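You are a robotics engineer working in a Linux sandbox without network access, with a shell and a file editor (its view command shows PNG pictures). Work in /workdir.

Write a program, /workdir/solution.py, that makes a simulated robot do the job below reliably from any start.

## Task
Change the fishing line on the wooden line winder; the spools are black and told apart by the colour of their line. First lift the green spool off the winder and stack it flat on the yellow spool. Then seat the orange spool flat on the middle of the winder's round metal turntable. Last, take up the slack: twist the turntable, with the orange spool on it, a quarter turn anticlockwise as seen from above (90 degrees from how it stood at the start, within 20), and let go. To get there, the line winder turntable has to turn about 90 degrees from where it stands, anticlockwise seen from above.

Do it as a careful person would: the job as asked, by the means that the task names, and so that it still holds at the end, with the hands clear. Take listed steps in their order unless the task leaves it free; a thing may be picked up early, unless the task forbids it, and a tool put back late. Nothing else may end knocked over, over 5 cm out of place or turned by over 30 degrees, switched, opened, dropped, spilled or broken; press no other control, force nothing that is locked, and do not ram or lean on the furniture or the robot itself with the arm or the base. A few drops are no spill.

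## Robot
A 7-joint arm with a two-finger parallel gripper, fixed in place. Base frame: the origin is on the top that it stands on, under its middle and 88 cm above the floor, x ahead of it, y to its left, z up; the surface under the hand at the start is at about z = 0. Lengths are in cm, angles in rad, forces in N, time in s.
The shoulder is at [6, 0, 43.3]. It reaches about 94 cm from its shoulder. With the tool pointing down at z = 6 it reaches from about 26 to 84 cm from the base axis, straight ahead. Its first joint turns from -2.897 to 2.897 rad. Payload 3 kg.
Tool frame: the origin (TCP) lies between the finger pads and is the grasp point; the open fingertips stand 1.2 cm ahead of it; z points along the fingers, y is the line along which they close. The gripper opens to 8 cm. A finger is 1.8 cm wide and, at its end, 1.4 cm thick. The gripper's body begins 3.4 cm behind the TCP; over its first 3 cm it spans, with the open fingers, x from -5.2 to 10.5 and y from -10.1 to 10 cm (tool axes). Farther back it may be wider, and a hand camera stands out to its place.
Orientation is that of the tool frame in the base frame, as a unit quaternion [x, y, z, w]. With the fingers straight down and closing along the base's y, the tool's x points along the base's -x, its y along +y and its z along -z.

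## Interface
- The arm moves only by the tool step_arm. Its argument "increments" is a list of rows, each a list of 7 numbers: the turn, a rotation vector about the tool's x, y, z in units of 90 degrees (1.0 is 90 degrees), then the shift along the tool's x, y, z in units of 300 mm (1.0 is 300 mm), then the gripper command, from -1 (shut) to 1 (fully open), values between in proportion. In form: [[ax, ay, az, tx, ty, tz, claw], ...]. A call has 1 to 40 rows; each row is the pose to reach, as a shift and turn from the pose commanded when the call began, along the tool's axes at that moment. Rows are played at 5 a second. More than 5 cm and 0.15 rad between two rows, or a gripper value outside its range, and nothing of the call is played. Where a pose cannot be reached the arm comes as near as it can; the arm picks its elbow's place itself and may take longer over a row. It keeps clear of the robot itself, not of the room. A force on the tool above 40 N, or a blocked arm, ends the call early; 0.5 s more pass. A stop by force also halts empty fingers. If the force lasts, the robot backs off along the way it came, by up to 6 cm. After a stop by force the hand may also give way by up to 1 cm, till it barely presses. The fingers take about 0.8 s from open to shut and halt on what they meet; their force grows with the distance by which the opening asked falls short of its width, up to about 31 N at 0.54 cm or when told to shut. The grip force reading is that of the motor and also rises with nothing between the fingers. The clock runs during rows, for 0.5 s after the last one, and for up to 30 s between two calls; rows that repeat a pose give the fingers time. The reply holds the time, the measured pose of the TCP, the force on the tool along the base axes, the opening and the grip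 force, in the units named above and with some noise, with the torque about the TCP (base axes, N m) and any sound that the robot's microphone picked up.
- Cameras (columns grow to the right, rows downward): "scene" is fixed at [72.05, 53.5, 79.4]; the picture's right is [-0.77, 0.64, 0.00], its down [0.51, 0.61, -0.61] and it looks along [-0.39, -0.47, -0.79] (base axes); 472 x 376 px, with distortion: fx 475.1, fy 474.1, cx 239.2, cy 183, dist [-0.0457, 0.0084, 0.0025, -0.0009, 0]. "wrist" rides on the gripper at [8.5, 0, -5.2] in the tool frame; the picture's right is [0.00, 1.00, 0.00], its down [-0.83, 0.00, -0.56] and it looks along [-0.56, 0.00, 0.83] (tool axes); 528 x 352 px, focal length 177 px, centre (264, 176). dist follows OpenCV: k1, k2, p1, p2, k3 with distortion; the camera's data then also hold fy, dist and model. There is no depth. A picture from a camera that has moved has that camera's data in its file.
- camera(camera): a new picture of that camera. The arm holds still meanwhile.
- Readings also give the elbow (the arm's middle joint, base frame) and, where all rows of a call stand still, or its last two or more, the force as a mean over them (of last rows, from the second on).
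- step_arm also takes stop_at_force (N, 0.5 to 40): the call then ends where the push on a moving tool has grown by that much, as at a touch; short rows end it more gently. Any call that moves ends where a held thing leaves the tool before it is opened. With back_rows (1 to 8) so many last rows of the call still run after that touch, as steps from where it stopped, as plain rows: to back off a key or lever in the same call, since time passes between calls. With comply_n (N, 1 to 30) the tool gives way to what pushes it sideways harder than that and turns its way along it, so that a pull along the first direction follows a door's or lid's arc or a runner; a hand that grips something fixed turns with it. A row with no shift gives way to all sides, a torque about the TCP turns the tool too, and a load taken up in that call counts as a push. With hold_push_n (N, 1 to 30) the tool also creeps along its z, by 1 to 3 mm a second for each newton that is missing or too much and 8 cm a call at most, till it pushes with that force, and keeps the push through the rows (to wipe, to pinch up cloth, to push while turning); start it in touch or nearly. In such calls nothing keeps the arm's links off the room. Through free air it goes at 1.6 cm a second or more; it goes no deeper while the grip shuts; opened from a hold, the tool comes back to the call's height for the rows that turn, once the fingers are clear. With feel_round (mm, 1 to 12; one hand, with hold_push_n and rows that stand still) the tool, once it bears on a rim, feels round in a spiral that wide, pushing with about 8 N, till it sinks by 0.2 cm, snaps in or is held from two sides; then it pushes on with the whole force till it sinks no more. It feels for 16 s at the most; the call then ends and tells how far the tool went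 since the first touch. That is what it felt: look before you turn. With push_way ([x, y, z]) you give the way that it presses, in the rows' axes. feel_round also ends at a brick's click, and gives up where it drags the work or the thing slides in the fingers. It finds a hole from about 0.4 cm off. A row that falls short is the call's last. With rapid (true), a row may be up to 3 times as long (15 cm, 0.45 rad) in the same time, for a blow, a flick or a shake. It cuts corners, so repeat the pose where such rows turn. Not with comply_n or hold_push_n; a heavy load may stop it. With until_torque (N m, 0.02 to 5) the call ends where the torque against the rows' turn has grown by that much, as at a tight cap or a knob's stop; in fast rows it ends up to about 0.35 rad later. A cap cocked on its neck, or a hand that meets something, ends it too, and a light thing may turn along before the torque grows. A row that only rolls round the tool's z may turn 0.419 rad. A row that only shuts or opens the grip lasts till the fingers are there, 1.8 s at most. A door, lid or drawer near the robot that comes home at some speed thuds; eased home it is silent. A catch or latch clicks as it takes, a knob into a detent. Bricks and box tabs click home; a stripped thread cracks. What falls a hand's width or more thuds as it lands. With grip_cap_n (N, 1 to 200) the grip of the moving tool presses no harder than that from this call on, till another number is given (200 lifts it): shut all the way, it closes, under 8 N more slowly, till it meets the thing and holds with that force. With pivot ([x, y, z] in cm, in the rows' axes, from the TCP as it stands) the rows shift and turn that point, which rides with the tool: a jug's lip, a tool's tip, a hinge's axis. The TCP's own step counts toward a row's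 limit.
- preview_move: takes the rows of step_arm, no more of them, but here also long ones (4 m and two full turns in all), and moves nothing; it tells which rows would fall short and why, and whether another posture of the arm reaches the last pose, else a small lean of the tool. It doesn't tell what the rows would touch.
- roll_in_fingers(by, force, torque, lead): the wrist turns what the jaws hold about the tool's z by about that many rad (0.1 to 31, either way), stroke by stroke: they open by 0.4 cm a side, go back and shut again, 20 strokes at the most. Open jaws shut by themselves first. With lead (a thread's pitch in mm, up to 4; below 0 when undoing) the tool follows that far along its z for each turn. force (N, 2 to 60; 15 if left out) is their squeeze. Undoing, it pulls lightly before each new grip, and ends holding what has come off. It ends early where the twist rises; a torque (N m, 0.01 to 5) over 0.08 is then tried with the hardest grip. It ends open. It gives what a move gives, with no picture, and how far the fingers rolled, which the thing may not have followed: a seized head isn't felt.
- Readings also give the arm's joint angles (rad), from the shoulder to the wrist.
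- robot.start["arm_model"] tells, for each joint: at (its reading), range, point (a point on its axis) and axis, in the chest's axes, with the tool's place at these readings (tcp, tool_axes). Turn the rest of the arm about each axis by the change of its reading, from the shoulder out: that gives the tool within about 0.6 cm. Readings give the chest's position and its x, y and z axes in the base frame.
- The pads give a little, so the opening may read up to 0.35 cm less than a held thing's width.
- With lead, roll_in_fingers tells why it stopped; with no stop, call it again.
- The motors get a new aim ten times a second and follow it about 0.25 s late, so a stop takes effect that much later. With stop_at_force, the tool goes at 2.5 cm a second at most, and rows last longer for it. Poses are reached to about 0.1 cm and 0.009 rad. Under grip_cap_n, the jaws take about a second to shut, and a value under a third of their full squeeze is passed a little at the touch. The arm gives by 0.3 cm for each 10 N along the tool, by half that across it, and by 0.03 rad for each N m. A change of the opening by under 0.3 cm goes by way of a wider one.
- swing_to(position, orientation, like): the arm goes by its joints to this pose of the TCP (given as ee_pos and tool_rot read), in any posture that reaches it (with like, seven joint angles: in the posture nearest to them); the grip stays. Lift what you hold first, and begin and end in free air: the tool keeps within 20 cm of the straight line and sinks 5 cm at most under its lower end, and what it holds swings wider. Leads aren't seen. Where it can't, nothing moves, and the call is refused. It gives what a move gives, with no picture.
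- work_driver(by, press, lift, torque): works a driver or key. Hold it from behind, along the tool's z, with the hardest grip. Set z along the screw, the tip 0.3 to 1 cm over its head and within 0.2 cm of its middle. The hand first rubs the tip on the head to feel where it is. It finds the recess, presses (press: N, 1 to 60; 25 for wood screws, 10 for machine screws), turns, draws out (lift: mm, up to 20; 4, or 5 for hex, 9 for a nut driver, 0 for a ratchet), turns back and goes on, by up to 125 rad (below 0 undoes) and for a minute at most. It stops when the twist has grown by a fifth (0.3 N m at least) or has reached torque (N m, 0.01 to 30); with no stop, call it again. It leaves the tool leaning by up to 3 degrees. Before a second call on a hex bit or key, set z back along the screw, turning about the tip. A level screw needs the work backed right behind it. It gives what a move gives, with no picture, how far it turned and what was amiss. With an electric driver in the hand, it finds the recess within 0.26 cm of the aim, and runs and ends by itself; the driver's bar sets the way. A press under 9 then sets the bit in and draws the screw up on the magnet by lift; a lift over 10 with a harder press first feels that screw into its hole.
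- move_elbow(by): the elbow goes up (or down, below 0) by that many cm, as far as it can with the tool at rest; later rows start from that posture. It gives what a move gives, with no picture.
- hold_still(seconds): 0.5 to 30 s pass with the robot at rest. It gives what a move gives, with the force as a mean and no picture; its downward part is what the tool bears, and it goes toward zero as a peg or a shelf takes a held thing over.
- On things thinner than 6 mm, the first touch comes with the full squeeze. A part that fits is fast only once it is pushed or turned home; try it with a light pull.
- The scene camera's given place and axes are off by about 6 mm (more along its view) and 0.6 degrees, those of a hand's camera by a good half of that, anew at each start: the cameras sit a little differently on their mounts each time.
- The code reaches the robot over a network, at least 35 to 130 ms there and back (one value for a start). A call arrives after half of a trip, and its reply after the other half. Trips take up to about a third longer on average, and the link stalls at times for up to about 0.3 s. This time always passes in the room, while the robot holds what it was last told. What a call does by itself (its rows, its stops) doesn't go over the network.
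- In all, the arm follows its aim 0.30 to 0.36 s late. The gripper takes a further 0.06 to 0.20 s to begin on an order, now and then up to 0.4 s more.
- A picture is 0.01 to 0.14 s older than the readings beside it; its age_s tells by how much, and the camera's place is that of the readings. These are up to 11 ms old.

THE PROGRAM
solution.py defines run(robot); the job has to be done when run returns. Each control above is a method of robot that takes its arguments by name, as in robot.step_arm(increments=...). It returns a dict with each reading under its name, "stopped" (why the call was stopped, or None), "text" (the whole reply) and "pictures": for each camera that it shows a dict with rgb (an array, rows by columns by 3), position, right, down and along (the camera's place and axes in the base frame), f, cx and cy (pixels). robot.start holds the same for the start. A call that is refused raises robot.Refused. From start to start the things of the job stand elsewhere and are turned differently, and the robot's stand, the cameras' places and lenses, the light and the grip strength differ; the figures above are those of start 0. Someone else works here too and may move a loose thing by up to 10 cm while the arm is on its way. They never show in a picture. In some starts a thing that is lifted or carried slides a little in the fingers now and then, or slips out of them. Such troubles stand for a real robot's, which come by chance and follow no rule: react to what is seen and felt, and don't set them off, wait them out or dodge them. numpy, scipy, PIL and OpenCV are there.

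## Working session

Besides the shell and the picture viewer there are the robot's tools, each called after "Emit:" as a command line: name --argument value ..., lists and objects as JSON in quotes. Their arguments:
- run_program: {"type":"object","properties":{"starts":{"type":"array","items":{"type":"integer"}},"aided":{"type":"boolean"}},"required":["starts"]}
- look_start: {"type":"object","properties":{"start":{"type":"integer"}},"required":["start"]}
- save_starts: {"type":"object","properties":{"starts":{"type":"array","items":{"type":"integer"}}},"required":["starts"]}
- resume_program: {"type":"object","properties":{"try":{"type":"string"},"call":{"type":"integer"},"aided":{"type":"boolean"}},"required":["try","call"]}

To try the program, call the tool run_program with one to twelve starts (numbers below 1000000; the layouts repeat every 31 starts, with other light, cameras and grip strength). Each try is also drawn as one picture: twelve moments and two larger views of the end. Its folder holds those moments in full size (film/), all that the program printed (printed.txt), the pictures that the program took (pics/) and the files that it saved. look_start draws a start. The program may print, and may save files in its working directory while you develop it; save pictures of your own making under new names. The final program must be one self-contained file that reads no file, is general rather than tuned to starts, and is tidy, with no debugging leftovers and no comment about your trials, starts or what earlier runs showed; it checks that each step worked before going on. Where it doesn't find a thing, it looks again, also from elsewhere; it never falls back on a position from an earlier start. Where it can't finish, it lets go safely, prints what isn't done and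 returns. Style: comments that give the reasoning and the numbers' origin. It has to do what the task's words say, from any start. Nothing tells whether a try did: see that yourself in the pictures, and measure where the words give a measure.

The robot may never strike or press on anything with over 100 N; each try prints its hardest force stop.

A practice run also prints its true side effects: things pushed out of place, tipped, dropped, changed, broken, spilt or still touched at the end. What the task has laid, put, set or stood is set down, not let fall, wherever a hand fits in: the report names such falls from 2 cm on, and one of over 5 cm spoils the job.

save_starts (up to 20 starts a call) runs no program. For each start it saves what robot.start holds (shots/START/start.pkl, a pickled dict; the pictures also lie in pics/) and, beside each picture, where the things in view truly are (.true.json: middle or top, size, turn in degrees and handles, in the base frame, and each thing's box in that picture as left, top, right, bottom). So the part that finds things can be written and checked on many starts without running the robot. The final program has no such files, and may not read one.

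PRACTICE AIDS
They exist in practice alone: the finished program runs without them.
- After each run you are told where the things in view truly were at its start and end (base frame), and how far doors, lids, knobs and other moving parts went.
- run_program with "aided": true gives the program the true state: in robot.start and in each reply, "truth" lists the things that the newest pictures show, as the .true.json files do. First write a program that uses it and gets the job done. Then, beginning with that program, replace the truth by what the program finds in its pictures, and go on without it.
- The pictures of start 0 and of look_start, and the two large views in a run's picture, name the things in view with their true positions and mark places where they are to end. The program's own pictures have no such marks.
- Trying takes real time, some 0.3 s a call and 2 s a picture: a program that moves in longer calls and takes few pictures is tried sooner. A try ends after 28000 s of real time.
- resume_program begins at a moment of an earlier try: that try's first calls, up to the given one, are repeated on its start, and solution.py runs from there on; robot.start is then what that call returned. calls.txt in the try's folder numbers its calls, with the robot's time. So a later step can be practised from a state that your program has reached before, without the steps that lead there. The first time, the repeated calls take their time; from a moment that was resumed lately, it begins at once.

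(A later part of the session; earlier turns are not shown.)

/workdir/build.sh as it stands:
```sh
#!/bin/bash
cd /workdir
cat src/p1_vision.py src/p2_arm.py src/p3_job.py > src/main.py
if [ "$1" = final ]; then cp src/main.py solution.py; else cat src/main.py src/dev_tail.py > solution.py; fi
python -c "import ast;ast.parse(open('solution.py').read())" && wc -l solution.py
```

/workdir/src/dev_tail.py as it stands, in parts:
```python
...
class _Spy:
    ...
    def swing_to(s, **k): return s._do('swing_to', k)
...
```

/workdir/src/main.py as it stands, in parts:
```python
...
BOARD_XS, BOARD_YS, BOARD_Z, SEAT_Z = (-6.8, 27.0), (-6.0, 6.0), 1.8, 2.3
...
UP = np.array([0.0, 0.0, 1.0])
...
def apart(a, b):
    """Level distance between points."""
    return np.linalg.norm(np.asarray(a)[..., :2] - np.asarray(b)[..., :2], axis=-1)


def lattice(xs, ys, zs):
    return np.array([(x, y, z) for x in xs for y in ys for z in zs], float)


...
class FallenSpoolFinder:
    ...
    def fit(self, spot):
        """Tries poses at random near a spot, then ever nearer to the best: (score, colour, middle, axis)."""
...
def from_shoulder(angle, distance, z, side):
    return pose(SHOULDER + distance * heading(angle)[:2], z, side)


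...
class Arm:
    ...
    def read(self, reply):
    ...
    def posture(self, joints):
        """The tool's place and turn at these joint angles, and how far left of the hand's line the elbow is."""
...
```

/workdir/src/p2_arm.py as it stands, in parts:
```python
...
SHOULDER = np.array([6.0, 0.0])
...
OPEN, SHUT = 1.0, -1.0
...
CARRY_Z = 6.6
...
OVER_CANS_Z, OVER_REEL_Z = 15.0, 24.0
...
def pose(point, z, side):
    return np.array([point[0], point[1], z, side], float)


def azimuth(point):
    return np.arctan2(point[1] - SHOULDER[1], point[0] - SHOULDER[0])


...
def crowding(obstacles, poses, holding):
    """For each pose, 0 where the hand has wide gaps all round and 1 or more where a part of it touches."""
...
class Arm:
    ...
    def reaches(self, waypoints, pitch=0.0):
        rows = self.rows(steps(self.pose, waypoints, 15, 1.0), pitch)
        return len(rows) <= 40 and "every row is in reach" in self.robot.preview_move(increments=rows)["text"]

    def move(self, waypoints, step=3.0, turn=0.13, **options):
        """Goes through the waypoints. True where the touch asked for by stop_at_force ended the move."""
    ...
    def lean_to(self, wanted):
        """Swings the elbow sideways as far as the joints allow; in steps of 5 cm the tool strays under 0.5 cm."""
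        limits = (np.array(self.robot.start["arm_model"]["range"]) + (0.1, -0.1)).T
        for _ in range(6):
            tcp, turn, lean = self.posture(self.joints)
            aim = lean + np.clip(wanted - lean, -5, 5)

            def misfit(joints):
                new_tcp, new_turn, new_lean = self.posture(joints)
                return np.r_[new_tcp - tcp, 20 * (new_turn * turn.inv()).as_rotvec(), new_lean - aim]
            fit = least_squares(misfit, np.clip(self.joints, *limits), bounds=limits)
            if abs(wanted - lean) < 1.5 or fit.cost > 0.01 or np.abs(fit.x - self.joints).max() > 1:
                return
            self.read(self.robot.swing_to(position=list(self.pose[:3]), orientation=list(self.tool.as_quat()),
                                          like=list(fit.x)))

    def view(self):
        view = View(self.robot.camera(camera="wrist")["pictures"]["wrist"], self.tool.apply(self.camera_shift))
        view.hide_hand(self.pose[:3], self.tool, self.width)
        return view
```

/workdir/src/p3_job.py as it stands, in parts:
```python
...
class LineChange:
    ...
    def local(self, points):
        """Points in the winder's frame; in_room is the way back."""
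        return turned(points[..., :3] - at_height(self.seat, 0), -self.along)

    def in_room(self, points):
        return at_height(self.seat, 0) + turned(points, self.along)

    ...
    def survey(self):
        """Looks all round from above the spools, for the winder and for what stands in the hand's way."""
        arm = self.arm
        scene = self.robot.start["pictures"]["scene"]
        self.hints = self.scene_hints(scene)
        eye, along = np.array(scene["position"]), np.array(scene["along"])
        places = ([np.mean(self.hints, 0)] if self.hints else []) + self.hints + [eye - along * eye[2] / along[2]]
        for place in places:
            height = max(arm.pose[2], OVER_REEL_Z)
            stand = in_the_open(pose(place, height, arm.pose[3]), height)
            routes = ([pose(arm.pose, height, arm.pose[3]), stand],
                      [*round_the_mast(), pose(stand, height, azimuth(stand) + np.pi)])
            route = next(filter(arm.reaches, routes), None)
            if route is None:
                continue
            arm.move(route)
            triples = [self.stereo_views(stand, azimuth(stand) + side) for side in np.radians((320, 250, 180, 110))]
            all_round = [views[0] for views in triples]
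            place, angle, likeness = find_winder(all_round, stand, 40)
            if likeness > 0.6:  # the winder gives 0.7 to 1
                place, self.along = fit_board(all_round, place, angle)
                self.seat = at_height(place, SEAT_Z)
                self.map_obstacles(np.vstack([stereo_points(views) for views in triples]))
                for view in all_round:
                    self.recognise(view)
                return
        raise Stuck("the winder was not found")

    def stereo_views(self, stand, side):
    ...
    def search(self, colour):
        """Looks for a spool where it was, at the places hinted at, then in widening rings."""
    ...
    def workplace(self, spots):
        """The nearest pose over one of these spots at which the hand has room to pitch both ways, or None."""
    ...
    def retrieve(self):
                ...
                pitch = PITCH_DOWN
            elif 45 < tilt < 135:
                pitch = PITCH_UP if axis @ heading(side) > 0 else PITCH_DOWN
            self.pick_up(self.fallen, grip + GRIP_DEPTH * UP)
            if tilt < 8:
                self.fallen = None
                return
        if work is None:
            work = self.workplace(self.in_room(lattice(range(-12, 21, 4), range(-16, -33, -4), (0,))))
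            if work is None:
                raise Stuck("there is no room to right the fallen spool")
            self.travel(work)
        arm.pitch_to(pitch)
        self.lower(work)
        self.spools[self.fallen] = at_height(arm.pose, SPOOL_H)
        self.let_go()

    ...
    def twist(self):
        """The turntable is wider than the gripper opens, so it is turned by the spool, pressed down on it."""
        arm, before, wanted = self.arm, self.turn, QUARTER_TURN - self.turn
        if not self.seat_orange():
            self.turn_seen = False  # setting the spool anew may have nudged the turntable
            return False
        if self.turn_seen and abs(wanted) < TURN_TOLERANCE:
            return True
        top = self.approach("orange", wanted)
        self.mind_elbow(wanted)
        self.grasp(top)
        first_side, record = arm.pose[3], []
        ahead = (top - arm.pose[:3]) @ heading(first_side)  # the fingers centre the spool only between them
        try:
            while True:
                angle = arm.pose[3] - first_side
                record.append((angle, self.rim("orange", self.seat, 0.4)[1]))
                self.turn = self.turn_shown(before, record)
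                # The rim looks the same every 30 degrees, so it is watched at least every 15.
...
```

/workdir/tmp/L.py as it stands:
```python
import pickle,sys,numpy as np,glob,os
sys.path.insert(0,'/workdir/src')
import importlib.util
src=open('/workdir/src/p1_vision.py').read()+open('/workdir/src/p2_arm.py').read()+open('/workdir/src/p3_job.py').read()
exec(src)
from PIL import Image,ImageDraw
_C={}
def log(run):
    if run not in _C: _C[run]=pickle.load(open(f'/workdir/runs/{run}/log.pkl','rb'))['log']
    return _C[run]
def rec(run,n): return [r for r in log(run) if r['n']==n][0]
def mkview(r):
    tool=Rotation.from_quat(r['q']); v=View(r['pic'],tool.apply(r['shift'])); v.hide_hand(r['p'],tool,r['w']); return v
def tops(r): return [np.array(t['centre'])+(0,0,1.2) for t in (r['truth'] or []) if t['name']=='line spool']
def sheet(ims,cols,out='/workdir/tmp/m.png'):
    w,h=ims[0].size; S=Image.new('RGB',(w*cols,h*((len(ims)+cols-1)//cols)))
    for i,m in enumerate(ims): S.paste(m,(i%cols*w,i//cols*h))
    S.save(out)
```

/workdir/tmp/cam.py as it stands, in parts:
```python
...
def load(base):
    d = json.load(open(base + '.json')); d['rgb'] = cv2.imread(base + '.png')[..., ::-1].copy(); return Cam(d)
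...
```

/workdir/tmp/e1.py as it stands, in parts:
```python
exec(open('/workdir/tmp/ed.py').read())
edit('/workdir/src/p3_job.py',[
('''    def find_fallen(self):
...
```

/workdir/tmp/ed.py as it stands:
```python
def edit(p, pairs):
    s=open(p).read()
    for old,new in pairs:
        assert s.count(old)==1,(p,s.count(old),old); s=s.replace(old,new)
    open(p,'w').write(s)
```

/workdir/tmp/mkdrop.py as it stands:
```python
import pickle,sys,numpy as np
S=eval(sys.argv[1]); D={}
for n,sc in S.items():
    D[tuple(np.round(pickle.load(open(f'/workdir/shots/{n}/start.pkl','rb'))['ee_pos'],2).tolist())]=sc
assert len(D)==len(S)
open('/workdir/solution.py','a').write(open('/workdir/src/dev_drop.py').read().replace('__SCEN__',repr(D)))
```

View /workdir/runs/025_start48/film.png

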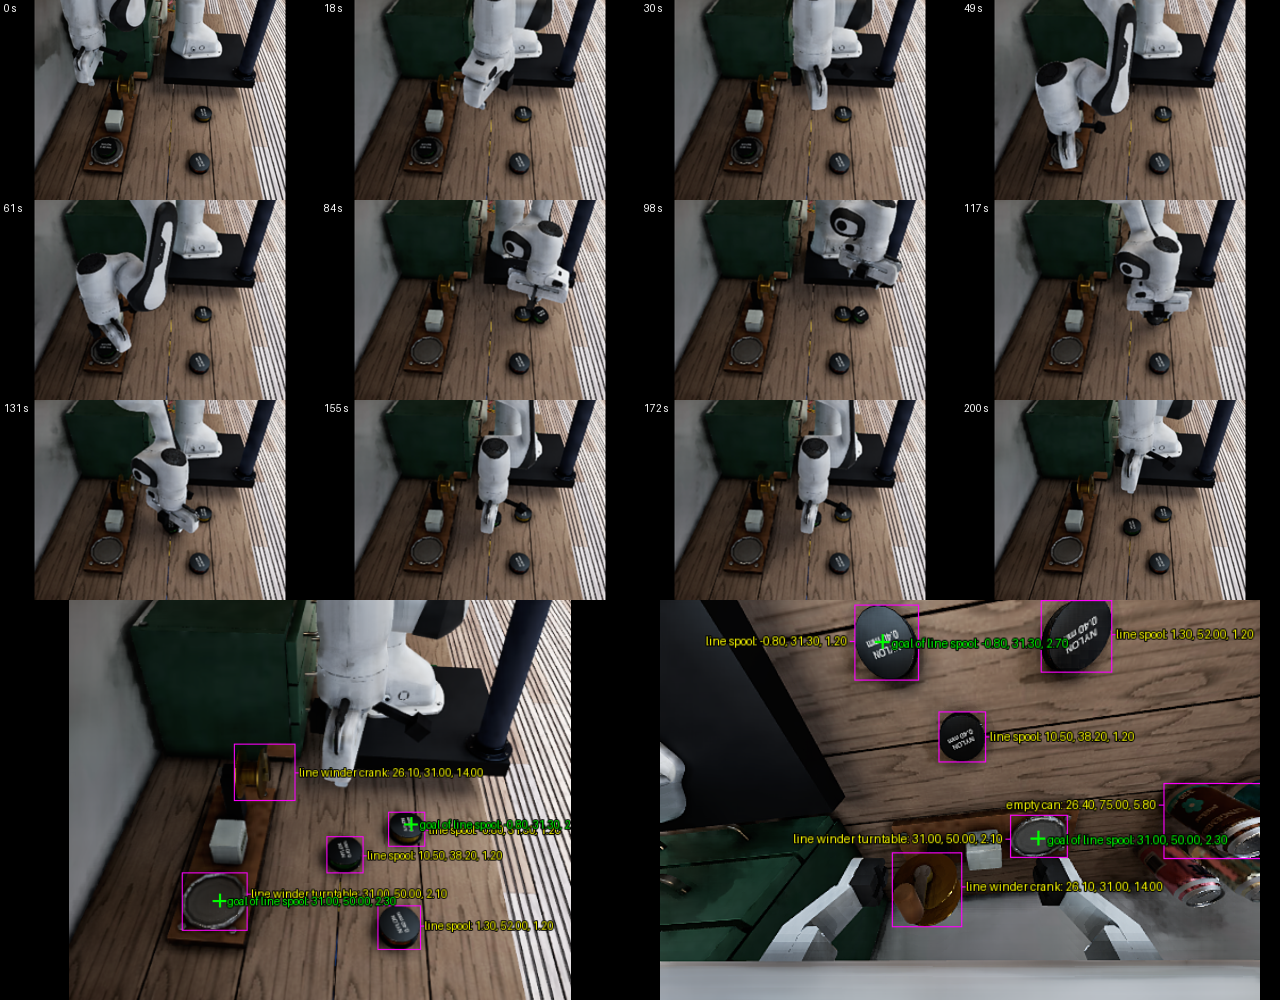

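```bash
cd /workdir && python - <<'EOF'
import glob,re,os,numpy as np
for run in sorted(glob.glob('runs/02[1245]_*')):
    t=open(run+'/trace.txt').read().split('\n')
    rows=[]
    seen=False
    for l in t:
        if l.startswith('survey'): seen=True
        m=re.search(r'-> \((\S+) (\S+) (\S+) (\S+)\).* L(-?\d+) W(-?\d+) j5 (\S+) j7 (\S+)',l)
        if m and seen: rows.append([float(x) for x in m.groups()])
    r=np.array(rows); d=np.hypot(r[:,0]-6,r[:,1])
    print(os.path.basename(run),'Wmax %d L %d..%d j5 %.1f..%.1f dmin %.0f leans %d NO %d'%(r[:,5].max(),r[:,4].min(),r[:,4].max(),r[:,6].min(),r[:,6].max(),d.min(),sum(l.startswith('lean_to') for l in t),sum(l.startswith('reaches NO') for l in t)))
EOF
```

```text
021_start10 Wmax -19 L -4..13 j5 -0.1..1.2 dmin 30 leans 4 NO 0
021_start12 Wmax -18 L -3..12 j5 -0.2..1.0 dmin 33 leans 2 NO 0
021_start13 Wmax -20 L -2..12 j5 -0.1..0.9 dmin 35 leans 3 NO 0
021_start2 Wmax -20 L -3..13 j5 -0.2..1.2 dmin 35 leans 5 NO 0
021_start22 Wmax -17 L -2..14 j5 -0.1..1.1 dmin 32 leans 3 NO 0
021_start35 Wmax -15 L -6..25 j5 -0.2..2.0 dmin 23 leans 2 NO 1
021_start5 Wmax -22 L -5..19 j5 -0.3..1.5 dmin 34 leans 2 NO 0
021_start9 Wmax -18 L -1..17 j5 -0.1..1.3 dmin 40 leans 4 NO 0
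022_start14 Wmax -24 L 6..20 j5 0.5..2.6 dmin 18 leans 2 NO 21
022_start15 Wmax -19 L -2..11 j5 -0.1..1.0 dmin 34 leans 3 NO 0
022_start16 Wmax -22 L -4..15 j5 -0.3..1.1 dmin 35 leans 3 NO 0
022_start18 Wmax -19 L -2..14 j5 -0.2..1.0 dmin 33 leans 2 NO 0
022_start19 Wmax -19 L -7..13 j5 -0.0..1.3 dmin 28 leans 4 NO 0
022_start20 Wmax -21 L 1..14 j5 0.1..1.0 dmin 44 leans 2 NO 0
022_start23 Wmax -21 L -1..14 j5 -0.1..1.0 dmin 40 leans 3 NO 0
022_start27 Wmax -19 L -4..13 j5 -0.2..1.0 dmin 32 leans 4 NO 0
022_start29 Wmax -19 L -2..14 j5 -0.2..1.0 dmin 38 leans 2 NO 0
022_start30 Wmax -19 L -3..14 j5 -0.1..1.2 dmin 30 leans 3 NO 1
022_start4 Wmax -15 L -6..25 j5 -0.2..2.0 dmin 23 leans 2 NO 1
022_start5 Wmax -22 L -4..13 j5 -0.3..1.1 dmin 34 leans 2 NO 0
024_start31 Wmax -21 L 2..17 j5 0.1..1.6 dmin 22 leans 3 NO 33
024_start32 Wmax -22 L 1..16 j5 0.0..2.6 dmin 42 leans 2 NO 6
024_start33 Wmax -21 L -4..16 j5 -0.2..1.0 dmin 34 leans 3 NO 0
024_start36 Wmax -22 L -6..18 j5 -0.4..1.1 dmin 34 leans 3 NO 0
024_start44 Wmax -20 L -3..25 j5 -0.2..1.1 dmin 35 leans 3 NO 0
024_start46 Wmax -22 L -5..16 j5 -0.3..1.1 dmin 33 leans 3 NO 6
025_start31 Wmax -20 L -4..14 j5 -0.3..1.8 dmin 30 leans 4 NO 0
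025_start34 Wmax -21 L -5..16 j5 0.2..2.5 dmin 21 leans 4 NO 1153
025_start37 Wmax -20 L -3..16 j5 -0.2..1.4 dmin 40 leans 4 NO 0
025_start38 Wmax -21 L -3..16 j5 -0.1..2.0 dmin 27 leans 3 NO 0
025_start45 Wmax -24 L 3..20 j5 0.2..2.6 dmin 18 leans 3 NO 10
025_start48 Wmax -9 L -20..10 j5 -1.7..0.7 dmin 29 leans 2 NO 570
025_start52 Wmax -21 L -6..17 j5 -0.3..1.4 dmin 38 leans 4 NO 12
025_start55 Wmax -13 L -7..19 j5 -0.0..2.7 dmin 19 leans 3 NO 936
```

```bash
cd /workdir && cat > tmp/ik.py <<'EOF'
exec(open('/workdir/tmp/L.py').read())
class R: start=pickle.load(open('/workdir/shots/0/start.pkl','rb'))
arm=Arm(R)
lim=np.array(R.start['arm_model']['range']).T
def solve(p,lean,q0):
    tool=Rotation.from_rotvec((p[3]-np.pi)*UP)*Rotation.from_rotvec((0,np.pi,0))
    t0,r0,_=arm.posture(arm.joints); off=np.array(R.start['ee_pos'])-t0
    def f(q):
        t,r,l=arm.posture(q)
        return np.r_[t+off-p[:3],20*((r*r0.inv()*arm.tool)*tool.inv()).as_rotvec(),l-lean]
    s=least_squares(f,q0); return s.x,s.cost
if __name__=='__main__':
  for z in (3,15):
    for lean in (3,8,14,20):
        q=arm.joints.copy(); out=[]
        for d in (50,40,34,30,27,24,21,18):
            q,c=solve(from_shoulder(0,d,z,np.pi),lean,q); out.append('%d: %.1f/%.2f/%.1f%s'%(d,q[4],q[5],q[6],'!' if c>0.01 else ''))
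        print('z',z,'lean',lean,' | '.join(out))
EOF
python tmp/ik.py
```

```text
z 3 lean 3 50: 0.3/0.15/-0.3 | 40: 0.8/-0.05/-0.6 | 34: 2.0/-0.11/-1.8 | 30: 2.6/-0.06/-2.5 | 27: 2.8/-0.00/-2.7 | 24: 2.9/0.06/-2.8 | 21: 3.0/0.13/-2.9 | 18: 3.0/0.20/-2.9
z 3 lean 8 50: 0.8/0.24/-0.6 | 40: 1.3/0.08/-1.0 | 34: 1.8/0.04/-1.5 | 30: 2.2/0.05/-1.9 | 27: 2.4/0.08/-2.1 | 24: 2.6/0.12/-2.3 | 21: 2.7/0.17/-2.4 | 18: 2.8/0.23/-2.6
z 3 lean 14 50: 1.1/0.40/-0.8 | 40: 1.5/0.27/-1.1 | 34: 1.8/0.22/-1.4 | 30: 2.0/0.22/-1.6 | 27: 2.2/0.23/-1.8 | 24: 2.3/0.25/-1.9 | 21: 2.5/0.28/-2.1 | 18: 2.6/0.32/-2.2
z 3 lean 20 50: 1.4/0.62/-0.9 | 40: 1.6/0.48/-1.1 | 34: 1.8/0.43/-1.3 | 30: 2.0/0.41/-1.4 | 27: 2.1/0.40/-1.5 | 24: 2.2/0.41/-1.6 | 21: 2.3/0.42/-1.8 | 18: 2.5/0.44/-1.9
z 15 lean 3 50: 0.2/0.36/-0.2 | 40: 0.3/0.20/-0.2 | 34: 0.4/0.12/-0.3 | 30: 0.6/0.06/-0.4 | 27: 0.8/0.02/-0.5 | 24: 1.1/-0.02/-0.8 | 21: 1.5/-0.05/-1.1 | 18: 2.1/-0.07/-1.7
z 15 lean 8 50: 0.6/0.42/-0.4 | 40: 0.7/0.28/-0.5 | 34: 0.9/0.21/-0.7 | 30: 1.1/0.17/-0.8 | 27: 1.2/0.14/-0.9 | 24: 1.4/0.12/-1.0 | 21: 1.6/0.11/-1.1 | 18: 1.8/0.10/-1.3
z 15 lean 14 50: 0.9/0.55/-0.6 | 40: 1.0/0.42/-0.7 | 34: 1.2/0.37/-0.8 | 30: 1.3/0.34/-0.9 | 27: 1.4/0.32/-1.0 | 24: 1.5/0.32/-1.0 | 21: 1.7/0.31/-1.1 | 18: 1.8/0.32/-1.1
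z 15 lean 20 50: 1.2/0.74/-0.8 | 40: 1.3/0.61/-0.9 | 34: 1.4/0.56/-0.9 | 30: 1.5/0.54/-1.0 | 27: 1.5/0.53/-1.0 | 24: 1.6/0.53/-1.0 | 21: 1.7/0.55/-1.0 | 18: 1.8/0.58/-1.0
```

```bash
cd /workdir && cat src/p1_vision.py src/p2_arm.py > solution.py && cat >> solution.py <<'EOF'


def run(robot):
    arm = Arm(robot); arm.grip = SHUT
    def test():
        out = []
        for goal in ((57, 6.5, 6.6, 177), (45, 25, 6.6, 147), (45, 25, 6.6, 260), (25.4, 25.7, 6.6, 200), (38, 16, 15, 147), (28.5, 11.5, 15, 147)):
            g = np.array(goal, float); g[3] = np.radians(g[3]); out.append(int(arm.reaches([g])))
        print('lean %.1f' % arm.lean(), np.round(arm.joints, 2), np.round(arm.pose, 1), out)
    test()
    for l in (9, 12, 16, 20):
        arm.lean_to(l); test()
    arm.move([pose((45, 25), 6.6, arm.pose[3])], 2.0); test()
EOF
```

```text
(no output)
```

Emit:
resume_program --try "025_start34" --call 114 --aided true

```text
start 34: the program ran to its end; ended at 141 s after 41 calls; force stops 0; side effects: line spool is still touched; picture: runs/026_start34/film.png
truly, at the start (base frame, cm): line spool middle [57.3, 6.4, 3.5], turned 135.0 degrees; line spool middle [25.4, 25.7, 1.2], turned -138.0 degrees; line spool middle [44.5, 22.1, 1.2], turned 109.0 degrees; line winder's spool seat top [57.3, 6.4, 2.3], turned -135.0 degrees; line winder turntable middle [57.3, 6.4, 2.1], turned to -0.0 degrees (shut 0.0, open 360.0)
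truly, at the end (base frame, cm): line spool middle [45.0, 25.1, 5.2], turned -126.0 degrees; line spool middle [25.4, 25.7, 1.2], turned -138.0 degrees; line spool middle [44.5, 22.1, 1.2], turned 109.0 degrees; line winder's spool seat top [57.3, 6.4, 2.3], turned -135.0 degrees; line winder turntable middle [57.3, 6.4, 2.1], turned to -0.2 degrees (shut 0.0, open 360.0); empty can middle [67.5, 31.5, 5.8], turned -75.0 degrees; line winder crank middle [40.4, -3.6, 14.0], turned to -0.0 degrees (shut 0.0, open 360.0); empty can middle [76.7, 22.3, 5.8], turned -175.0 degrees; empty can middle [74.5, 38.6, 5.8], turned -125.0 degrees
truly, parts that move: line winder turntable turns from 0 (shut) to 360 (open) degrees: -0 at the start, -0.2 to -0 on the way, -0.2 at the end; line winder crank turns from 0 (shut) to 360 (open) degrees: -0 at the start, -0 to -0 on the way, -0 at the end; spool drawer slides from 0 (shut) to 170 (open) mm: 0 at the start, 0 to 0 on the way, 0 at the end; lure drawer slides from 0 (shut) to 170 (open) mm: 0 at the start, 0 to 0 on the way, 0 at the end
lean 5.9 [ 0.73  0.56 -0.02  2.61  2.41  0.02 -1.13] [28.5 11.5  6.5  2.6] [1, 1, 1, 1, 1, 1]
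lean 9.3 [ 0.93  0.55 -0.15  2.66  2.22  0.1  -0.85] [28.4 11.5  6.5  2.6] [1, 1, 1, 1, 1, 1]
lean 11.9 [ 1.09  0.56 -0.26  2.69  2.13  0.17 -0.71] [28.4 11.5  6.4  2.6] [1, 1, 1, 1, 1, 1]
lean 15.5 [ 1.31  0.6  -0.43  2.72  2.06  0.28 -0.56] [28.4 11.4  6.4  2.6] [1, 1, 1, 1, 1, 1]
lean 19.3 [ 1.53  0.66 -0.59  2.75  2.02  0.39 -0.45] [28.4 11.5  6.4  2.6] [1, 1, 1, 1, 1, 1]
lean 17.5 [ 1.43  0.82 -0.66  2.29  1.29  0.49  0.25] [45.  25.   6.6  2.6] [1, 1, 1, 1, 1, 1]
```

```bash
cd /workdir && sed -n 62,70p runs/025_start34/trace.txt | cut -c1-200; grep -v '^reaches NO' runs/025_start34/trace.txt | sed -n '66,74p' | cut -c1-200; grep -v preview runs/025_start34/calls.txt | tail -12
```

```text
move #111 t125 (24.0 13.3 15.0 168) (28.4 11.9 15.0 147) (28.4 11.9 8.0 147) -> (28.2 12.1 7.8 147) w7.98 F[0 0 1] L4 W-29 j5 2.4 j7 -1.2 
move #112 t128 (28.4 11.9 4.8 147) (28.4 11.9 2.4 147) -> (28.5 11.7 2.5 147) w7.98 F[0 0 0] L8 W-32 j5 2.5 j7 -1.2 stop_at_force
set_grip -1 w6.12
move #114 t132 (28.5 11.7 6.6 147) -> (28.5 11.5 6.5 147) w6.12 F[0 0 0] L6 W-30 j5 2.4 j7 -1.1 step
retrieve None
move #117 t134 (35.1 21.3 6.6 177) -> (35.2 21.4 6.7 176) w6.12 F[0 0 0] L-4 W-24 j5 2.1 j7 -1.4 
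lean_to 7.0 -> -3.6 W-24
reaches NO (57.1 6.5 6.6 177) would fall short: row 2, 3 (row 2: joint 5, 6 at its end (1 is at the shoulder); short by 4.4 cm and 0.017 rad
reaches NO (57.1 6.5 6.6 177) would fall short: row 2, 3 (row 2: joint 5, 6 at its end (1 is at the shoulder); short by 4.4 cm and 0.017 rad
move #117 t134 (35.1 21.3 6.6 177) -> (35.2 21.4 6.7 176) w6.12 F[0 0 0] L-4 W-24 j5 2.1 j7 -1.4 
lean_to 7.0 -> -3.6 W-24
stack_green [] raised Blocked('there is no clear way')
stack_green [] raised Blocked('there is no clear way')
stack_green [] raised Blocked('there is no clear way')
stack_green [] raised Blocked('there is no clear way')
stack_green [] raised Blocked('there is no clear way')
stack_green [] raised Blocked('there is no clear way')
stack_green [] raised Blocked('there is no clear way')
104 117.3 s camera
107 119.6 s step_arm
108 119.6 s camera
111 125.4 s step_arm
112 128.5 s step_arm
113 130.1 s step_arm
114 132.0 s step_arm
117 134.2 s step_arm
1240 187.1 s step_arm
1241 188.6 s step_arm
1242 190.2 s step_arm
1273 193.0 s step_arm
```

Emit:
resume_program --try "025_start34" --call 122 --aided true

```text
start 34: the program ran to its end; ended at 138 s after 37 calls; force stops 0; side effects: line spool is still touched; picture: runs/027_start34/film.png
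truly, at the start (base frame, cm): line spool middle [57.3, 6.4, 3.5], turned 135.0 degrees; line spool middle [25.4, 25.7, 1.2], turned -138.0 degrees; line spool middle [44.5, 22.1, 1.2], turned 109.0 degrees; line winder's spool seat top [57.3, 6.4, 2.3], turned -135.0 degrees; line winder turntable middle [57.3, 6.4, 2.1], turned to -0.0 degrees (shut 0.0, open 360.0)
truly, at the end (base frame, cm): line spool middle [44.8, 25.0, 5.3], turned -96.0 degrees; line spool middle [25.4, 25.7, 1.2], turned -138.0 degrees; line spool middle [44.5, 22.1, 1.2], turned 109.0 degrees; line winder's spool seat top [57.3, 6.4, 2.3], turned -135.0 degrees; line winder turntable middle [57.3, 6.4, 2.1], turned to -0.2 degrees (shut 0.0, open 360.0); empty can middle [67.5, 31.5, 5.8], turned -75.0 degrees; line winder crank middle [40.4, -3.6, 14.0], turned to -0.0 degrees (shut 0.0, open 360.0); empty can middle [76.7, 22.3, 5.8], turned -175.0 degrees; empty can middle [74.5, 38.6, 5.8], turned -125.0 degrees; empty can middle [83.7, 29.4, 5.8], turned 135.0 degrees
truly, parts that move: line winder turntable turns from 0 (shut) to 360 (open) degrees: -0 at the start, -0.2 to -0 on the way, -0.2 at the end; line winder crank turns from 0 (shut) to 360 (open) degrees: -0 at the start, -0 to -0 on the way, -0 at the end
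lean -3.6 [ 0.36  0.71  0.45  2.31  2.09 -0.34 -1.35] [35.2 21.4  6.8  3.1] [0, 1, 1, 1, 1, 1]
lean -3.6 [ 0.36  0.71  0.45  2.31  2.09 -0.34 -1.35] [35.2 21.4  6.8  3.1] [0, 1, 1, 1, 1, 1]
lean -3.6 [ 0.36  0.71  0.45  2.31  2.09 -0.34 -1.35] [35.2 21.4  6.8  3.1] [0, 1, 1, 1, 1, 1]
lean -3.6 [ 0.36  0.71  0.45  2.31  2.09 -0.34 -1.35] [35.2 21.4  6.8  3.1] [0, 1, 1, 1, 1, 1]
lean -3.6 [ 0.36  0.71  0.45  2.31  2.09 -0.34 -1.35] [35.2 21.4  6.8  3.1] [0, 1, 1, 1, 1, 1]
lean -6.0 [ 0.24  0.93  0.5   1.84  2.36 -0.57 -1.84] [44.9 25.   6.6  3.1] [0, 1, 1, 1, 1, 1]
```

```bash
cd /workdir && cat > tmp/e2.py <<'EOF'
exec(open('/workdir/tmp/ed.py').read())
edit('/workdir/src/p3_job.py',[
('''        arm = self.arm
        leaving, entering = (self.local(end)[1] > BOARD_YS[0] - 3 for end in (arm.pose, goal))
        if leaving != entering:
            z, side = CARRY_Z if self.held else OVER_CANS_Z, (goal if entering else arm.pose)[3]
            spots = self.in_room(lattice((-1, -7, 5), (-14, -20, -26), (0,)))
            fronts = np.array([pose(spot, z, side) for spot in spots])
            self.go(fronts[np.maximum(crowding(self.obstacles(self.seat), fronts, self.held), 0.1).argmin()])
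        if entering:
            self.mind_elbow(goal[3] - arm.pose[3])
        self.go(goal)

    def mind_elbow(self, turn):
        """Leans the elbow so that it stays on the side away from the wall while the hand turns that far.

        The arm shares a turn among its joints, which takes the elbow 4.5 cm to the right for each
        rad anticlockwise. Over the turntable, 5 cm toward the wall brings the forearm to the shelf.
        """
        away = -np.sign(np.cos(azimuth(self.seat) - self.along))  # +1 where the free side is the arm's left
        needed = 3 + max(4.5 * turn * away, 0)
        if self.arm.lean() * away < needed:
            self.arm.lean_to((needed + 4) * away)

    def go(self, goal):
        """Takes the best of the straight way, the ways over the top and the ways round by one corner."""
        start, obstacles = self.arm.pose, self.obstacles(goal)
''','''        leaving, entering = self.over_winder(self.arm.pose), self.over_winder(goal)
        try:
            if leaving != entering:
                z, side = CARRY_Z if self.held else OVER_CANS_Z, (goal if entering else self.arm.pose)[3]
                spots = self.in_room(lattice((-1, -7, 5), (-14, -20, -26), (0,)))
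                fronts = np.array([pose(spot, z, side) for spot in spots])
                self.go(fronts[np.maximum(crowding(self.obstacles(self.seat), fronts, self.held), 0.1).argmin()])
            self.go(goal)
        except Blocked:
            self.bad_poses.append(goal)
            raise

    def over_winder(self, place):
        return self.local(place)[1] > BOARD_YS[0] - 3

    def mind_elbow(self, goal):
        """Leans the elbow away from the wall, far enough to last till the hand is at the goal.

        The arm shares a turn among its joints, which takes the elbow 4.5 cm to the right for each
        rad anticlockwise. The forearm meets the shelf at a lean of 5 cm toward the wall over the
        turntable, and of 13 cm over the bench. With the forearm rolled past a right angle, a small
        lean lets the wrist fold over the wrong way, from where the arm cannot stretch out.
        """
        away = -np.sign(np.cos(azimuth(self.seat) - self.along))  # +1 where the free side is the arm's left
        least = 12 if self.arm.joints[4] * away > np.pi / 2 else 3 if self.over_winder(goal) else -5
        needed = least + max(4.5 * (goal[3] - self.arm.pose[3]) * away, 0)
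        if self.arm.lean() * away < needed:
            self.arm.lean_to((needed + 4) * away)

    def go(self, goal):
        """Takes the best of the straight way, the ways over the top and the ways round by one corner."""
        self.mind_elbow(goal)
        start, obstacles = self.arm.pose, self.obstacles(goal)
'''),
('''        self.mind_elbow(wanted)
''','''        self.mind_elbow(arm.pose + (0, 0, 0, wanted))
'''),
('''            work = self.workplace(self.in_room(lattice(range(-12, 21, 4), range(-16, -33, -4), (0,))))
''','''            spots = self.in_room(lattice(range(-16, 21, 4), range(-16, -33, -4), (0,)))
            work = self.workplace(spots[apart(spots, SHOULDER) > 42])  # nearer, the wrist would fold over
'''),
])
edit('/workdir/src/p2_arm.py',[
('''            self.read(self.robot.swing_to(position=list(self.pose[:3]), orientation=list(self.tool.as_quat()),
                                          like=list(fit.x)))
''','''            try:
                self.read(self.robot.swing_to(position=list(self.pose[:3]), orientation=list(self.tool.as_quat()),
                                              like=list(fit.x)))
            except self.robot.Refused:
                return
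'''),
])
EOF
python tmp/e2.py && ./build.sh && python tmp/mkdrop.py "{48:[('green','yellow',(0,-3.0)),('green','yellow',(0,0)),('orange','seat',(2,-5))],55:[('green','yellow',(0,3.5)),('orange','seat',(0,-6.8))],34:[('green','seat',(0,-6.7)),('green','seat',(0,-6.5)),('green','seat',(0,-6.9))],45:[('green','yellow',(-3.0,0)),('green','yellow',(0,3.6))],35:[('green','yellow',(-3.6,0)),('orange','seat',(-5.5,0))],37:[('green','yellow',(0,-3.5)),('orange','seat',(0,-6.4))],50:[('green','yellow',(-2.6,-2.6)),('orange','seat',(-1,-6.3))],61:[('green','seat',(-7,0)),('green','yellow',(-3.8,0))]}" && awk 'length>120' src/p*.py
```

```text
1324 solution.py
```

Emit:
run_program --starts '[48,55,34,45,35,37,50,61]' --aided true

```text
start 48: the program ran to its end; ended at 404 s after 647 calls; force stops 0; side effects: none; picture: runs/028_start48/film.png
truly, at the start (base frame, cm): line spool middle [31.0, 50.0, 3.5], turned 180.0 degrees; line spool middle [-0.8, 31.3, 1.2], turned -82.0 degrees; line spool middle [1.3, 52.0, 1.2], turned -67.0 degrees; line winder's spool seat top [31.0, 50.0, 2.3], turned -90.0 degrees; line winder turntable middle [31.0, 50.0, 2.1], turned to -0.0 degrees (shut 0.0, open 360.0); line winder crank middle [26.1, 31.0, 14.0], turned to -0.0 degrees (shut 0.0, open 360.0); lure drawer middle [30.7, -7.0, 23.4], slid to 0.0 (shut 0.0, open 17.0); spool drawer middle [30.7, -7.0, 14.2], slid to 0.0 (shut 0.0, open 17.0); sinker drawer middle [30.7, -7.0, 5.0], slid to 0.0 (shut 0.0, open 17.0)
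truly, at the end (base frame, cm): line spool middle [-6.8, 29.3, 2.4], turned -76.0 degrees; line spool middle [-0.8, 31.3, 1.2], turned -82.0 degrees; line spool middle [1.3, 52.0, 1.2], turned -67.0 degrees; line winder's spool seat top [31.0, 50.0, 2.3], turned -90.0 degrees; line winder turntable middle [31.0, 50.0, 2.1], turned to 0.0 degrees (shut 0.0, open 360.0); line winder crank middle [26.1, 31.0, 14.0], turned to -0.0 degrees (shut 0.0, open 360.0)
truly, parts that move: line winder turntable turns from 0 (shut) to 360 (open) degrees: -0 at the start, -0 to -0 on the way, 0 at the end; line winder crank turns from 0 (shut) to 360 (open) degrees: -0 at the start, -0 to -0 on the way, -0 at the end; lure drawer slides from 0 (shut) to 170 (open) mm: 0 at the start, 0 to 0 on the way, 0 at the end; spool drawer slides from 0 (shut) to 170 (open) mm: 0 at the start, 0 to 0 on the way, 0 at the end; sinker drawer slides from 0 (shut) to 170 (open) mm: 0 at the start, 0 to 0 on the way, 0 at the end
DROP ('green', 'yellow', (0, -3.0)) [23, 0, 0]
Trying again: the fallen spool is out of reach.
Trying again: the fallen spool is out of reach.
Trying again: the fallen spool is out of reach.
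Trying again: the fallen spool is out of reach.
Trying again: the fallen spool is out of reach.
Trying again: the fallen spool is out of reach.
Trying again: the fallen spool is out of reach.
Trying again: the fallen spool is out of reach.
Trying again: the fallen spool is out of reach.
Trying again: the fallen spool is out of reach.
Trying again: the fallen spool is out of reach.
Trying again: the fallen spool is out of reach.
Trying again: the fallen spool is out of reach.
Trying again: the fallen spool is out of reach.
Trying again: the fallen spool is out of reach.
Trying again: the fallen spool is out of reach.
Trying again: the fallen spool is out of reach.
Trying again: the fallen spool is out of reach.
Trying again: the fallen spool is out of reach.
Trying again: the fallen spool is out of reach.
Trying again: the fallen spool is out of reach.
Trying again: the fallen spool is out of reach.
Trying again: the fallen spool is out of reach.
Trying again: the fallen spool is out of reach.
Stopped: it did not work in 25 tries. Not done: stack the green spool on the yellow one; seat the orange spool on the turntable; turn the turntable a quarter turn; check that the stack still stands.
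calls 647 previews 424 pics 90 sim 404 real 934 slips 0 searches 0

start 55: the program ran to its end; ended at 502 s after 428 calls; force stops 0; side effects: none; picture: runs/028_start55/film.png
truly, at the start (base frame, cm): line spool middle [53.7, 9.9, 3.5], turned 135.0 degrees; line spool middle [23.8, 25.1, 1.2], turned 40.0 degrees; line spool middle [48.5, 22.2, 1.2], turned 135.0 degrees; line winder's spool seat top [53.7, 9.9, 2.3], turned -135.0 degrees; line winder turntable middle [53.7, 9.9, 2.1], turned to -0.0 degrees (shut 0.0, open 360.0); line winder crank middle [36.8, -0.1, 14.0], turned to -0.0 degrees (shut 0.0, open 360.0); empty can middle [69.0, 30.0, 5.8], turned -75.0 degrees; empty can middle [78.2, 20.8, 5.8], turned -175.0 degrees
truly, at the end (base frame, cm): line spool middle [28.5, 27.1, 3.6], turned -50.0 degrees; line spool middle [28.4, 27.2, 1.2], turned 40.0 degrees; line spool middle [53.6, 10.2, 3.5], turned -171.0 degrees; line winder's spool seat top [53.7, 9.9, 2.3], turned -44.0 degrees; line winder turntable middle [53.7, 9.9, 2.1], turned to 91.3 degrees (shut 0.0, open 360.0); line winder crank middle [36.8, -0.1, 14.0], turned to -0.0 degrees (shut 0.0, open 360.0); empty can middle [69.0, 30.0, 5.8], turned -75.0 degrees
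truly, parts that move: line winder turntable turns from 0 (shut) to 360 (open) degrees: -0 at the start, -0.3 to 91.3 on the way, 91.3 at the end; line winder crank turns from 0 (shut) to 360 (open) degrees: -0 at the start, -0 to -0 on the way, -0 at the end
DROP ('green', 'yellow', (0, 3.5)) [90, 0, 0]
DROP ('orange', 'seat', (0, -6.8)) [0, 0, 31]
Done; the turntable has turned 90 degrees.
calls 428 previews 154 pics 76 sim 502 real 1022 slips 3 searches 1

start 34: the program ran to its end; ended at 441 s after 375 calls; force stops 0; side effects: none; picture: runs/028_start34/film.png
truly, at the start (base frame, cm): line spool middle [57.3, 6.4, 3.5], turned 135.0 degrees; line spool middle [25.4, 25.7, 1.2], turned -138.0 degrees; line spool middle [44.5, 22.1, 1.2], turned 109.0 degrees; line winder's spool seat top [57.3, 6.4, 2.3], turned -135.0 degrees; line winder turntable middle [57.3, 6.4, 2.1], turned to -0.0 degrees (shut 0.0, open 360.0)
truly, at the end (base frame, cm): line spool middle [25.4, 25.6, 3.6], turned -138.0 degrees; line spool middle [25.4, 25.7, 1.2], turned -138.0 degrees; line spool middle [57.2, 6.6, 3.5], turned -147.0 degrees; line winder's spool seat top [57.3, 6.4, 2.3], turned -49.0 degrees; line winder turntable middle [57.3, 6.4, 2.1], turned to 85.9 degrees (shut 0.0, open 360.0); line winder crank middle [40.4, -3.6, 14.0], turned to -0.0 degrees (shut 0.0, open 360.0); empty can middle [67.9, 31.6, 5.8], turned -76.0 degrees
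truly, parts that move: line winder turntable turns from 0 (shut) to 360 (open) degrees: -0 at the start, -1.8 to 86.2 on the way, 85.9 at the end; line winder crank turns from 0 (shut) to 360 (open) degrees: -0 at the start, -0 to -0 on the way, -0 at the end; can crusher ram slides from -1 (shut) to 105 (open) mm: 104 at the start, 104 to 104 on the way, 104 at the end
DROP ('green', 'seat', (0, -6.7)) [90, 0, 0]
Trying again: the fingers did not close on the spool.
DROP ('green', 'seat', (0, -6.5)) [90, 0, 0]
DROP ('green', 'seat', (0, -6.9)) [27, 0, 0]
Done; the turntable has turned 87 degrees.
calls 375 previews 124 pics 63 sim 441 real 898 slips 0 searches 1

start 45: the program ran to its end; ended at 427 s after 409 calls; force stops 0; side effects: none; picture: runs/028_start45/film.png
truly, at the start (base frame, cm): line spool middle [50.0, -36.0, 3.5], turned 90.0 degrees; line spool middle [25.2, -5.0, 1.2], turned 74.0 degrees; line spool middle [51.8, -16.7, 1.2], turned 129.0 degrees; line winder's spool seat top [50.0, -36.0, 2.3], turned 180.0 degrees; line winder turntable middle [50.0, -36.0, 2.1], turned to -0.0 degrees (shut 0.0, open 360.0); empty can middle [75.0, -18.4, 5.8], turned -120.0 degrees; empty can middle [75.0, -31.4, 5.8], turned 140.0 degrees; empty can middle [85.0, -18.4, 5.8], turned -170.0 degrees
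truly, at the end (base frame, cm): line spool middle [25.1, -5.1, 3.6], turned 89.0 degrees; line spool middle [25.0, -4.9, 1.2], turned 74.0 degrees; line spool middle [50.2, -35.8, 3.5], turned 81.0 degrees; line winder's spool seat top [50.0, -36.0, 2.3], turned -92.0 degrees; line winder turntable middle [50.0, -36.0, 2.1], turned to 88.4 degrees (shut 0.0, open 360.0); line winder crank middle [31.0, -31.1, 14.0], turned to -0.0 degrees (shut 0.0, open 360.0); empty can middle [75.0, -18.4, 5.8], turned -120.0 degrees
truly, parts that move: line winder turntable turns from 0 (shut) to 360 (open) degrees: -0 at the start, -0 to 88.4 on the way, 88.4 at the end; line winder crank turns from 0 (shut) to 360 (open) degrees: -0 at the start, -0 to -0 on the way, -0 at the end; sinker drawer slides from 0 (shut) to 170 (open) mm: 0 at the start, 0 to 0 on the way, 0 at the end; spool drawer slides from 0 (shut) to 170 (open) mm: 0 at the start, 0 to 0 on the way, 0 at the end; lure drawer slides from 0 (shut) to 170 (open) mm: 0 at the start, 0 to 0 on the way, 0 at the end
DROP ('green', 'yellow', (-3.0, 0)) [90, 0, 0]
DROP ('green', 'yellow', (0, 3.6)) [90, 0, 0]
Trying again: the fallen spool is out of reach.
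Trying again: the spool could not be brought onto its place.
Done; the turntable has turned 88 degrees.
calls 409 previews 177 pics 66 sim 427 real 953 slips 0 searches 1

start 35: the program ran to its end; ended at 138 s after 125 calls; force stops 0; side effects: line spool tipped; picture: runs/028_start35/film.png
truly, at the start (base frame, cm): line spool middle [52.9, 9.0, 3.5], turned 136.0 degrees; line spool middle [22.0, 16.3, 1.2], turned -92.0 degrees; line spool middle [45.8, 33.0, 1.2], turned 53.0 degrees; line winder's spool seat top [53.7, 9.9, 2.3], turned -135.0 degrees; line winder turntable middle [53.7, 9.9, 2.1], turned to -0.0 degrees (shut 0.0, open 360.0); line winder crank middle [36.8, -0.1, 14.0], turned to -0.0 degrees (shut 0.0, open 360.0); lure drawer middle [13.2, -30.2, 23.4], slid to 0.0 (shut 0.0, open 17.0); spool drawer middle [13.2, -30.2, 14.2], slid to 0.0 (shut 0.0, open 17.0)
truly, at the end (base frame, cm): line spool middle [26.9, 20.5, 3.2], turned 8.0 degrees; line spool middle [21.9, 16.3, 1.2], turned -92.0 degrees; line spool middle [45.8, 33.0, 1.2], turned 53.0 degrees; line winder's spool seat top [53.7, 9.9, 2.3], turned -135.0 degrees; line winder turntable middle [53.7, 9.9, 2.1], turned to -0.1 degrees (shut 0.0, open 360.0); line winder crank middle [36.8, -0.1, 14.0], turned to -0.0 degrees (shut 0.0, open 360.0); empty can middle [65.1, 33.9, 5.8], turned -75.0 degrees
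truly, parts that move: line winder turntable turns from 0 (shut) to 360 (open) degrees: -0 at the start, -0.1 to -0 on the way, -0.1 at the end; line winder crank turns from 0 (shut) to 360 (open) degrees: -0 at the start, -0 to -0 on the way, -0 at the end; lure drawer slides from 0 (shut) to 170 (open) mm: 0 at the start, 0 to 0 on the way, 0 at the end; spool drawer slides from 0 (shut) to 170 (open) mm: 0 at the start, 0 to 0 on the way, 0 at the end
DROP ('green', 'yellow', (-3.6, 0)) [90, 0, 0]
Stopped: there is no room to right the fallen spool. Not done: stack the green spool on the yellow one; seat the orange spool on the turntable; turn the turntable a quarter turn; check that the stack still stands.
calls 125 previews 57 pics 21 sim 138 real 319 slips 0 searches 0

start 37: the program ran to its end; ended at 518 s after 448 calls; force stops 0; side effects: none; picture: runs/028_start37/film.png
truly, at the start (base frame, cm): line spool middle [36.0, 50.0, 3.5], turned 180.0 degrees; line spool middle [15.7, 39.1, 1.2], turned 82.0 degrees; line spool middle [23.9, 55.0, 1.2], turned 180.0 degrees; line winder's spool seat top [36.0, 50.0, 2.3], turned -90.0 degrees; line winder turntable middle [36.0, 50.0, 2.1], turned to -0.0 degrees (shut 0.0, open 360.0); line winder crank middle [31.1, 31.0, 14.0], turned to -0.0 degrees (shut 0.0, open 360.0); fishing lure middle [34.1, 3.3, 23.9], turned -90.0 degrees; empty can middle [32.9, 75.0, 5.8], turned -30.0 degrees; lure drawer middle [35.7, -7.0, 23.4], slid to 0.0 (shut 0.0, open 17.0); fishing lure middle [33.8, -7.7, 23.9], turned -91.0 degrees
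truly, at the end (base frame, cm): line spool middle [16.0, 39.0, 3.6], turned 167.0 degrees; line spool middle [15.8, 39.1, 1.2], turned 82.0 degrees; line spool middle [36.0, 50.0, 3.5], turned -132.0 degrees; line winder's spool seat top [36.0, 50.0, 2.3], turned 1.0 degrees; line winder turntable middle [36.0, 50.0, 2.1], turned to 91.4 degrees (shut 0.0, open 360.0); line winder crank middle [31.1, 31.0, 14.0], turned to -0.0 degrees (shut 0.0, open 360.0); empty can middle [32.9, 75.0, 5.8], turned -30.0 degrees
truly, parts that move: line winder turntable turns from 0 (shut) to 360 (open) degrees: -0 at the start, -2.2 to 91.4 on the way, 91.4 at the end; line winder crank turns from 0 (shut) to 360 (open) degrees: -0 at the start, -0 to -0 on the way, -0 at the end; lure drawer slides from 0 (shut) to 170 (open) mm: 0 at the start, 0 to 0 on the way, 0 at the end
DROP ('green', 'yellow', (0, -3.5)) [30, 0, 0]
Trying again: the hand met something.
DROP ('orange', 'seat', (0, -6.4)) [0, 0, 180]
Done; the turntable has turned 89 degrees.
calls 448 previews 159 pics 68 sim 518 real 1056 slips 3 searches 0

start 50: the program ran to its end; ended at 127 s after 155 calls; force stops 0; side effects: line spool tipped; picture: runs/028_start50/film.png
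truly, at the start (base frame, cm): line spool middle [57.3, 6.4, 3.5], turned 135.0 degrees; line spool middle [25.5, 23.1, 1.2], turned 62.0 degrees; line spool middle [46.4, 31.8, 1.2], turned 25.0 degrees; line winder's spool seat top [57.3, 6.4, 2.3], turned -135.0 degrees; line winder turntable middle [57.3, 6.4, 2.1], turned to -0.0 degrees (shut 0.0, open 360.0)
truly, at the end (base frame, cm): line spool middle [27.5, 34.8, 1.2], turned -89.0 degrees; line spool middle [25.4, 23.0, 1.2], turned 62.0 degrees; line spool middle [46.4, 31.8, 1.2], turned 25.0 degrees; line winder's spool seat top [57.3, 6.4, 2.3], turned -135.0 degrees; line winder turntable middle [57.3, 6.4, 2.1], turned to -0.1 degrees (shut 0.0, open 360.0); empty can middle [62.6, 41.4, 5.8], turned -75.0 degrees; line winder crank middle [40.4, -3.6, 14.0], turned to -0.0 degrees (shut 0.0, open 360.0); empty can middle [71.8, 32.2, 5.8], turned -175.0 degrees
truly, parts that move: line winder turntable turns from 0 (shut) to 360 (open) degrees: -0 at the start, -0.1 to -0 on the way, -0.1 at the end; line winder crank turns from 0 (shut) to 360 (open) degrees: -0 at the start, -0 to -0 on the way, -0 at the end
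DROP ('green', 'yellow', (-2.6, -2.6)) [180, 0, 0]
Stopped: there is no room to right the fallen spool. Not done: stack the green spool on the yellow one; seat the orange spool on the turntable; turn the turntable a quarter turn; check that the stack still stands.
The hand could not be taken clear.
calls 155 previews 81 pics 24 sim 128 real 324 slips 0 searches 0

start 61: the program ran to its end; ended at 404 s after 333 calls; force stops 0; side effects: none; picture: runs/028_start61/film.png
truly, at the start (base frame, cm): line spool middle [60.8, 9.9, 3.5], turned 135.0 degrees; line spool middle [22.6, 25.2, 1.2], turned 180.0 degrees; line spool middle [42.2, 41.8, 1.2], turned 70.0 degrees; line winder's spool seat top [60.8, 9.9, 2.3], turned -135.0 degrees; line winder turntable middle [60.8, 9.9, 2.1], turned to -0.0 degrees (shut 0.0, open 360.0); line winder crank middle [43.9, -0.1, 14.0], turned to -0.0 degrees (shut 0.0, open 360.0); empty can middle [68.0, 38.1, 5.8], turned -75.0 degrees; empty can middle [77.1, 28.9, 5.8], turned -175.0 degrees; empty can middle [75.0, 45.2, 5.8], turned -125.0 degrees; empty can middle [84.2, 36.0, 5.8], turned 135.0 degrees
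truly, at the end (base frame, cm): line spool middle [22.6, 25.2, 3.6], turned -16.0 degrees; line spool middle [22.5, 25.1, 1.2], turned 179.0 degrees; line spool middle [60.7, 9.8, 3.5], turned 64.0 degrees; line winder's spool seat top [60.8, 9.9, 2.3], turned -43.0 degrees; line winder turntable middle [60.8, 9.9, 2.1], turned to 92.0 degrees (shut 0.0, open 360.0); line winder crank middle [43.9, -0.1, 14.0], turned to -0.0 degrees (shut 0.0, open 360.0)
truly, parts that move: line winder turntable turns from 0 (shut) to 360 (open) degrees: -0 at the start, -0 to 92 on the way, 92 at the end; line winder crank turns from 0 (shut) to 360 (open) degrees: -0 at the start, -0 to -0 on the way, -0 at the end; can crusher ram slides from -1 (shut) to 105 (open) mm: 104 at the start, 104 to 104 on the way, 104 at the end
DROP ('green', 'seat', (-7, 0)) [90, 0, 0]
Trying again: the fingers did not close on the spool.
DROP ('green', 'yellow', (-3.8, 0)) [23, 0, 0]
Done; the turntable has turned 90 degrees.
calls 333 previews 110 pics 63 sim 404 real 822 slips 3 searches 0
```

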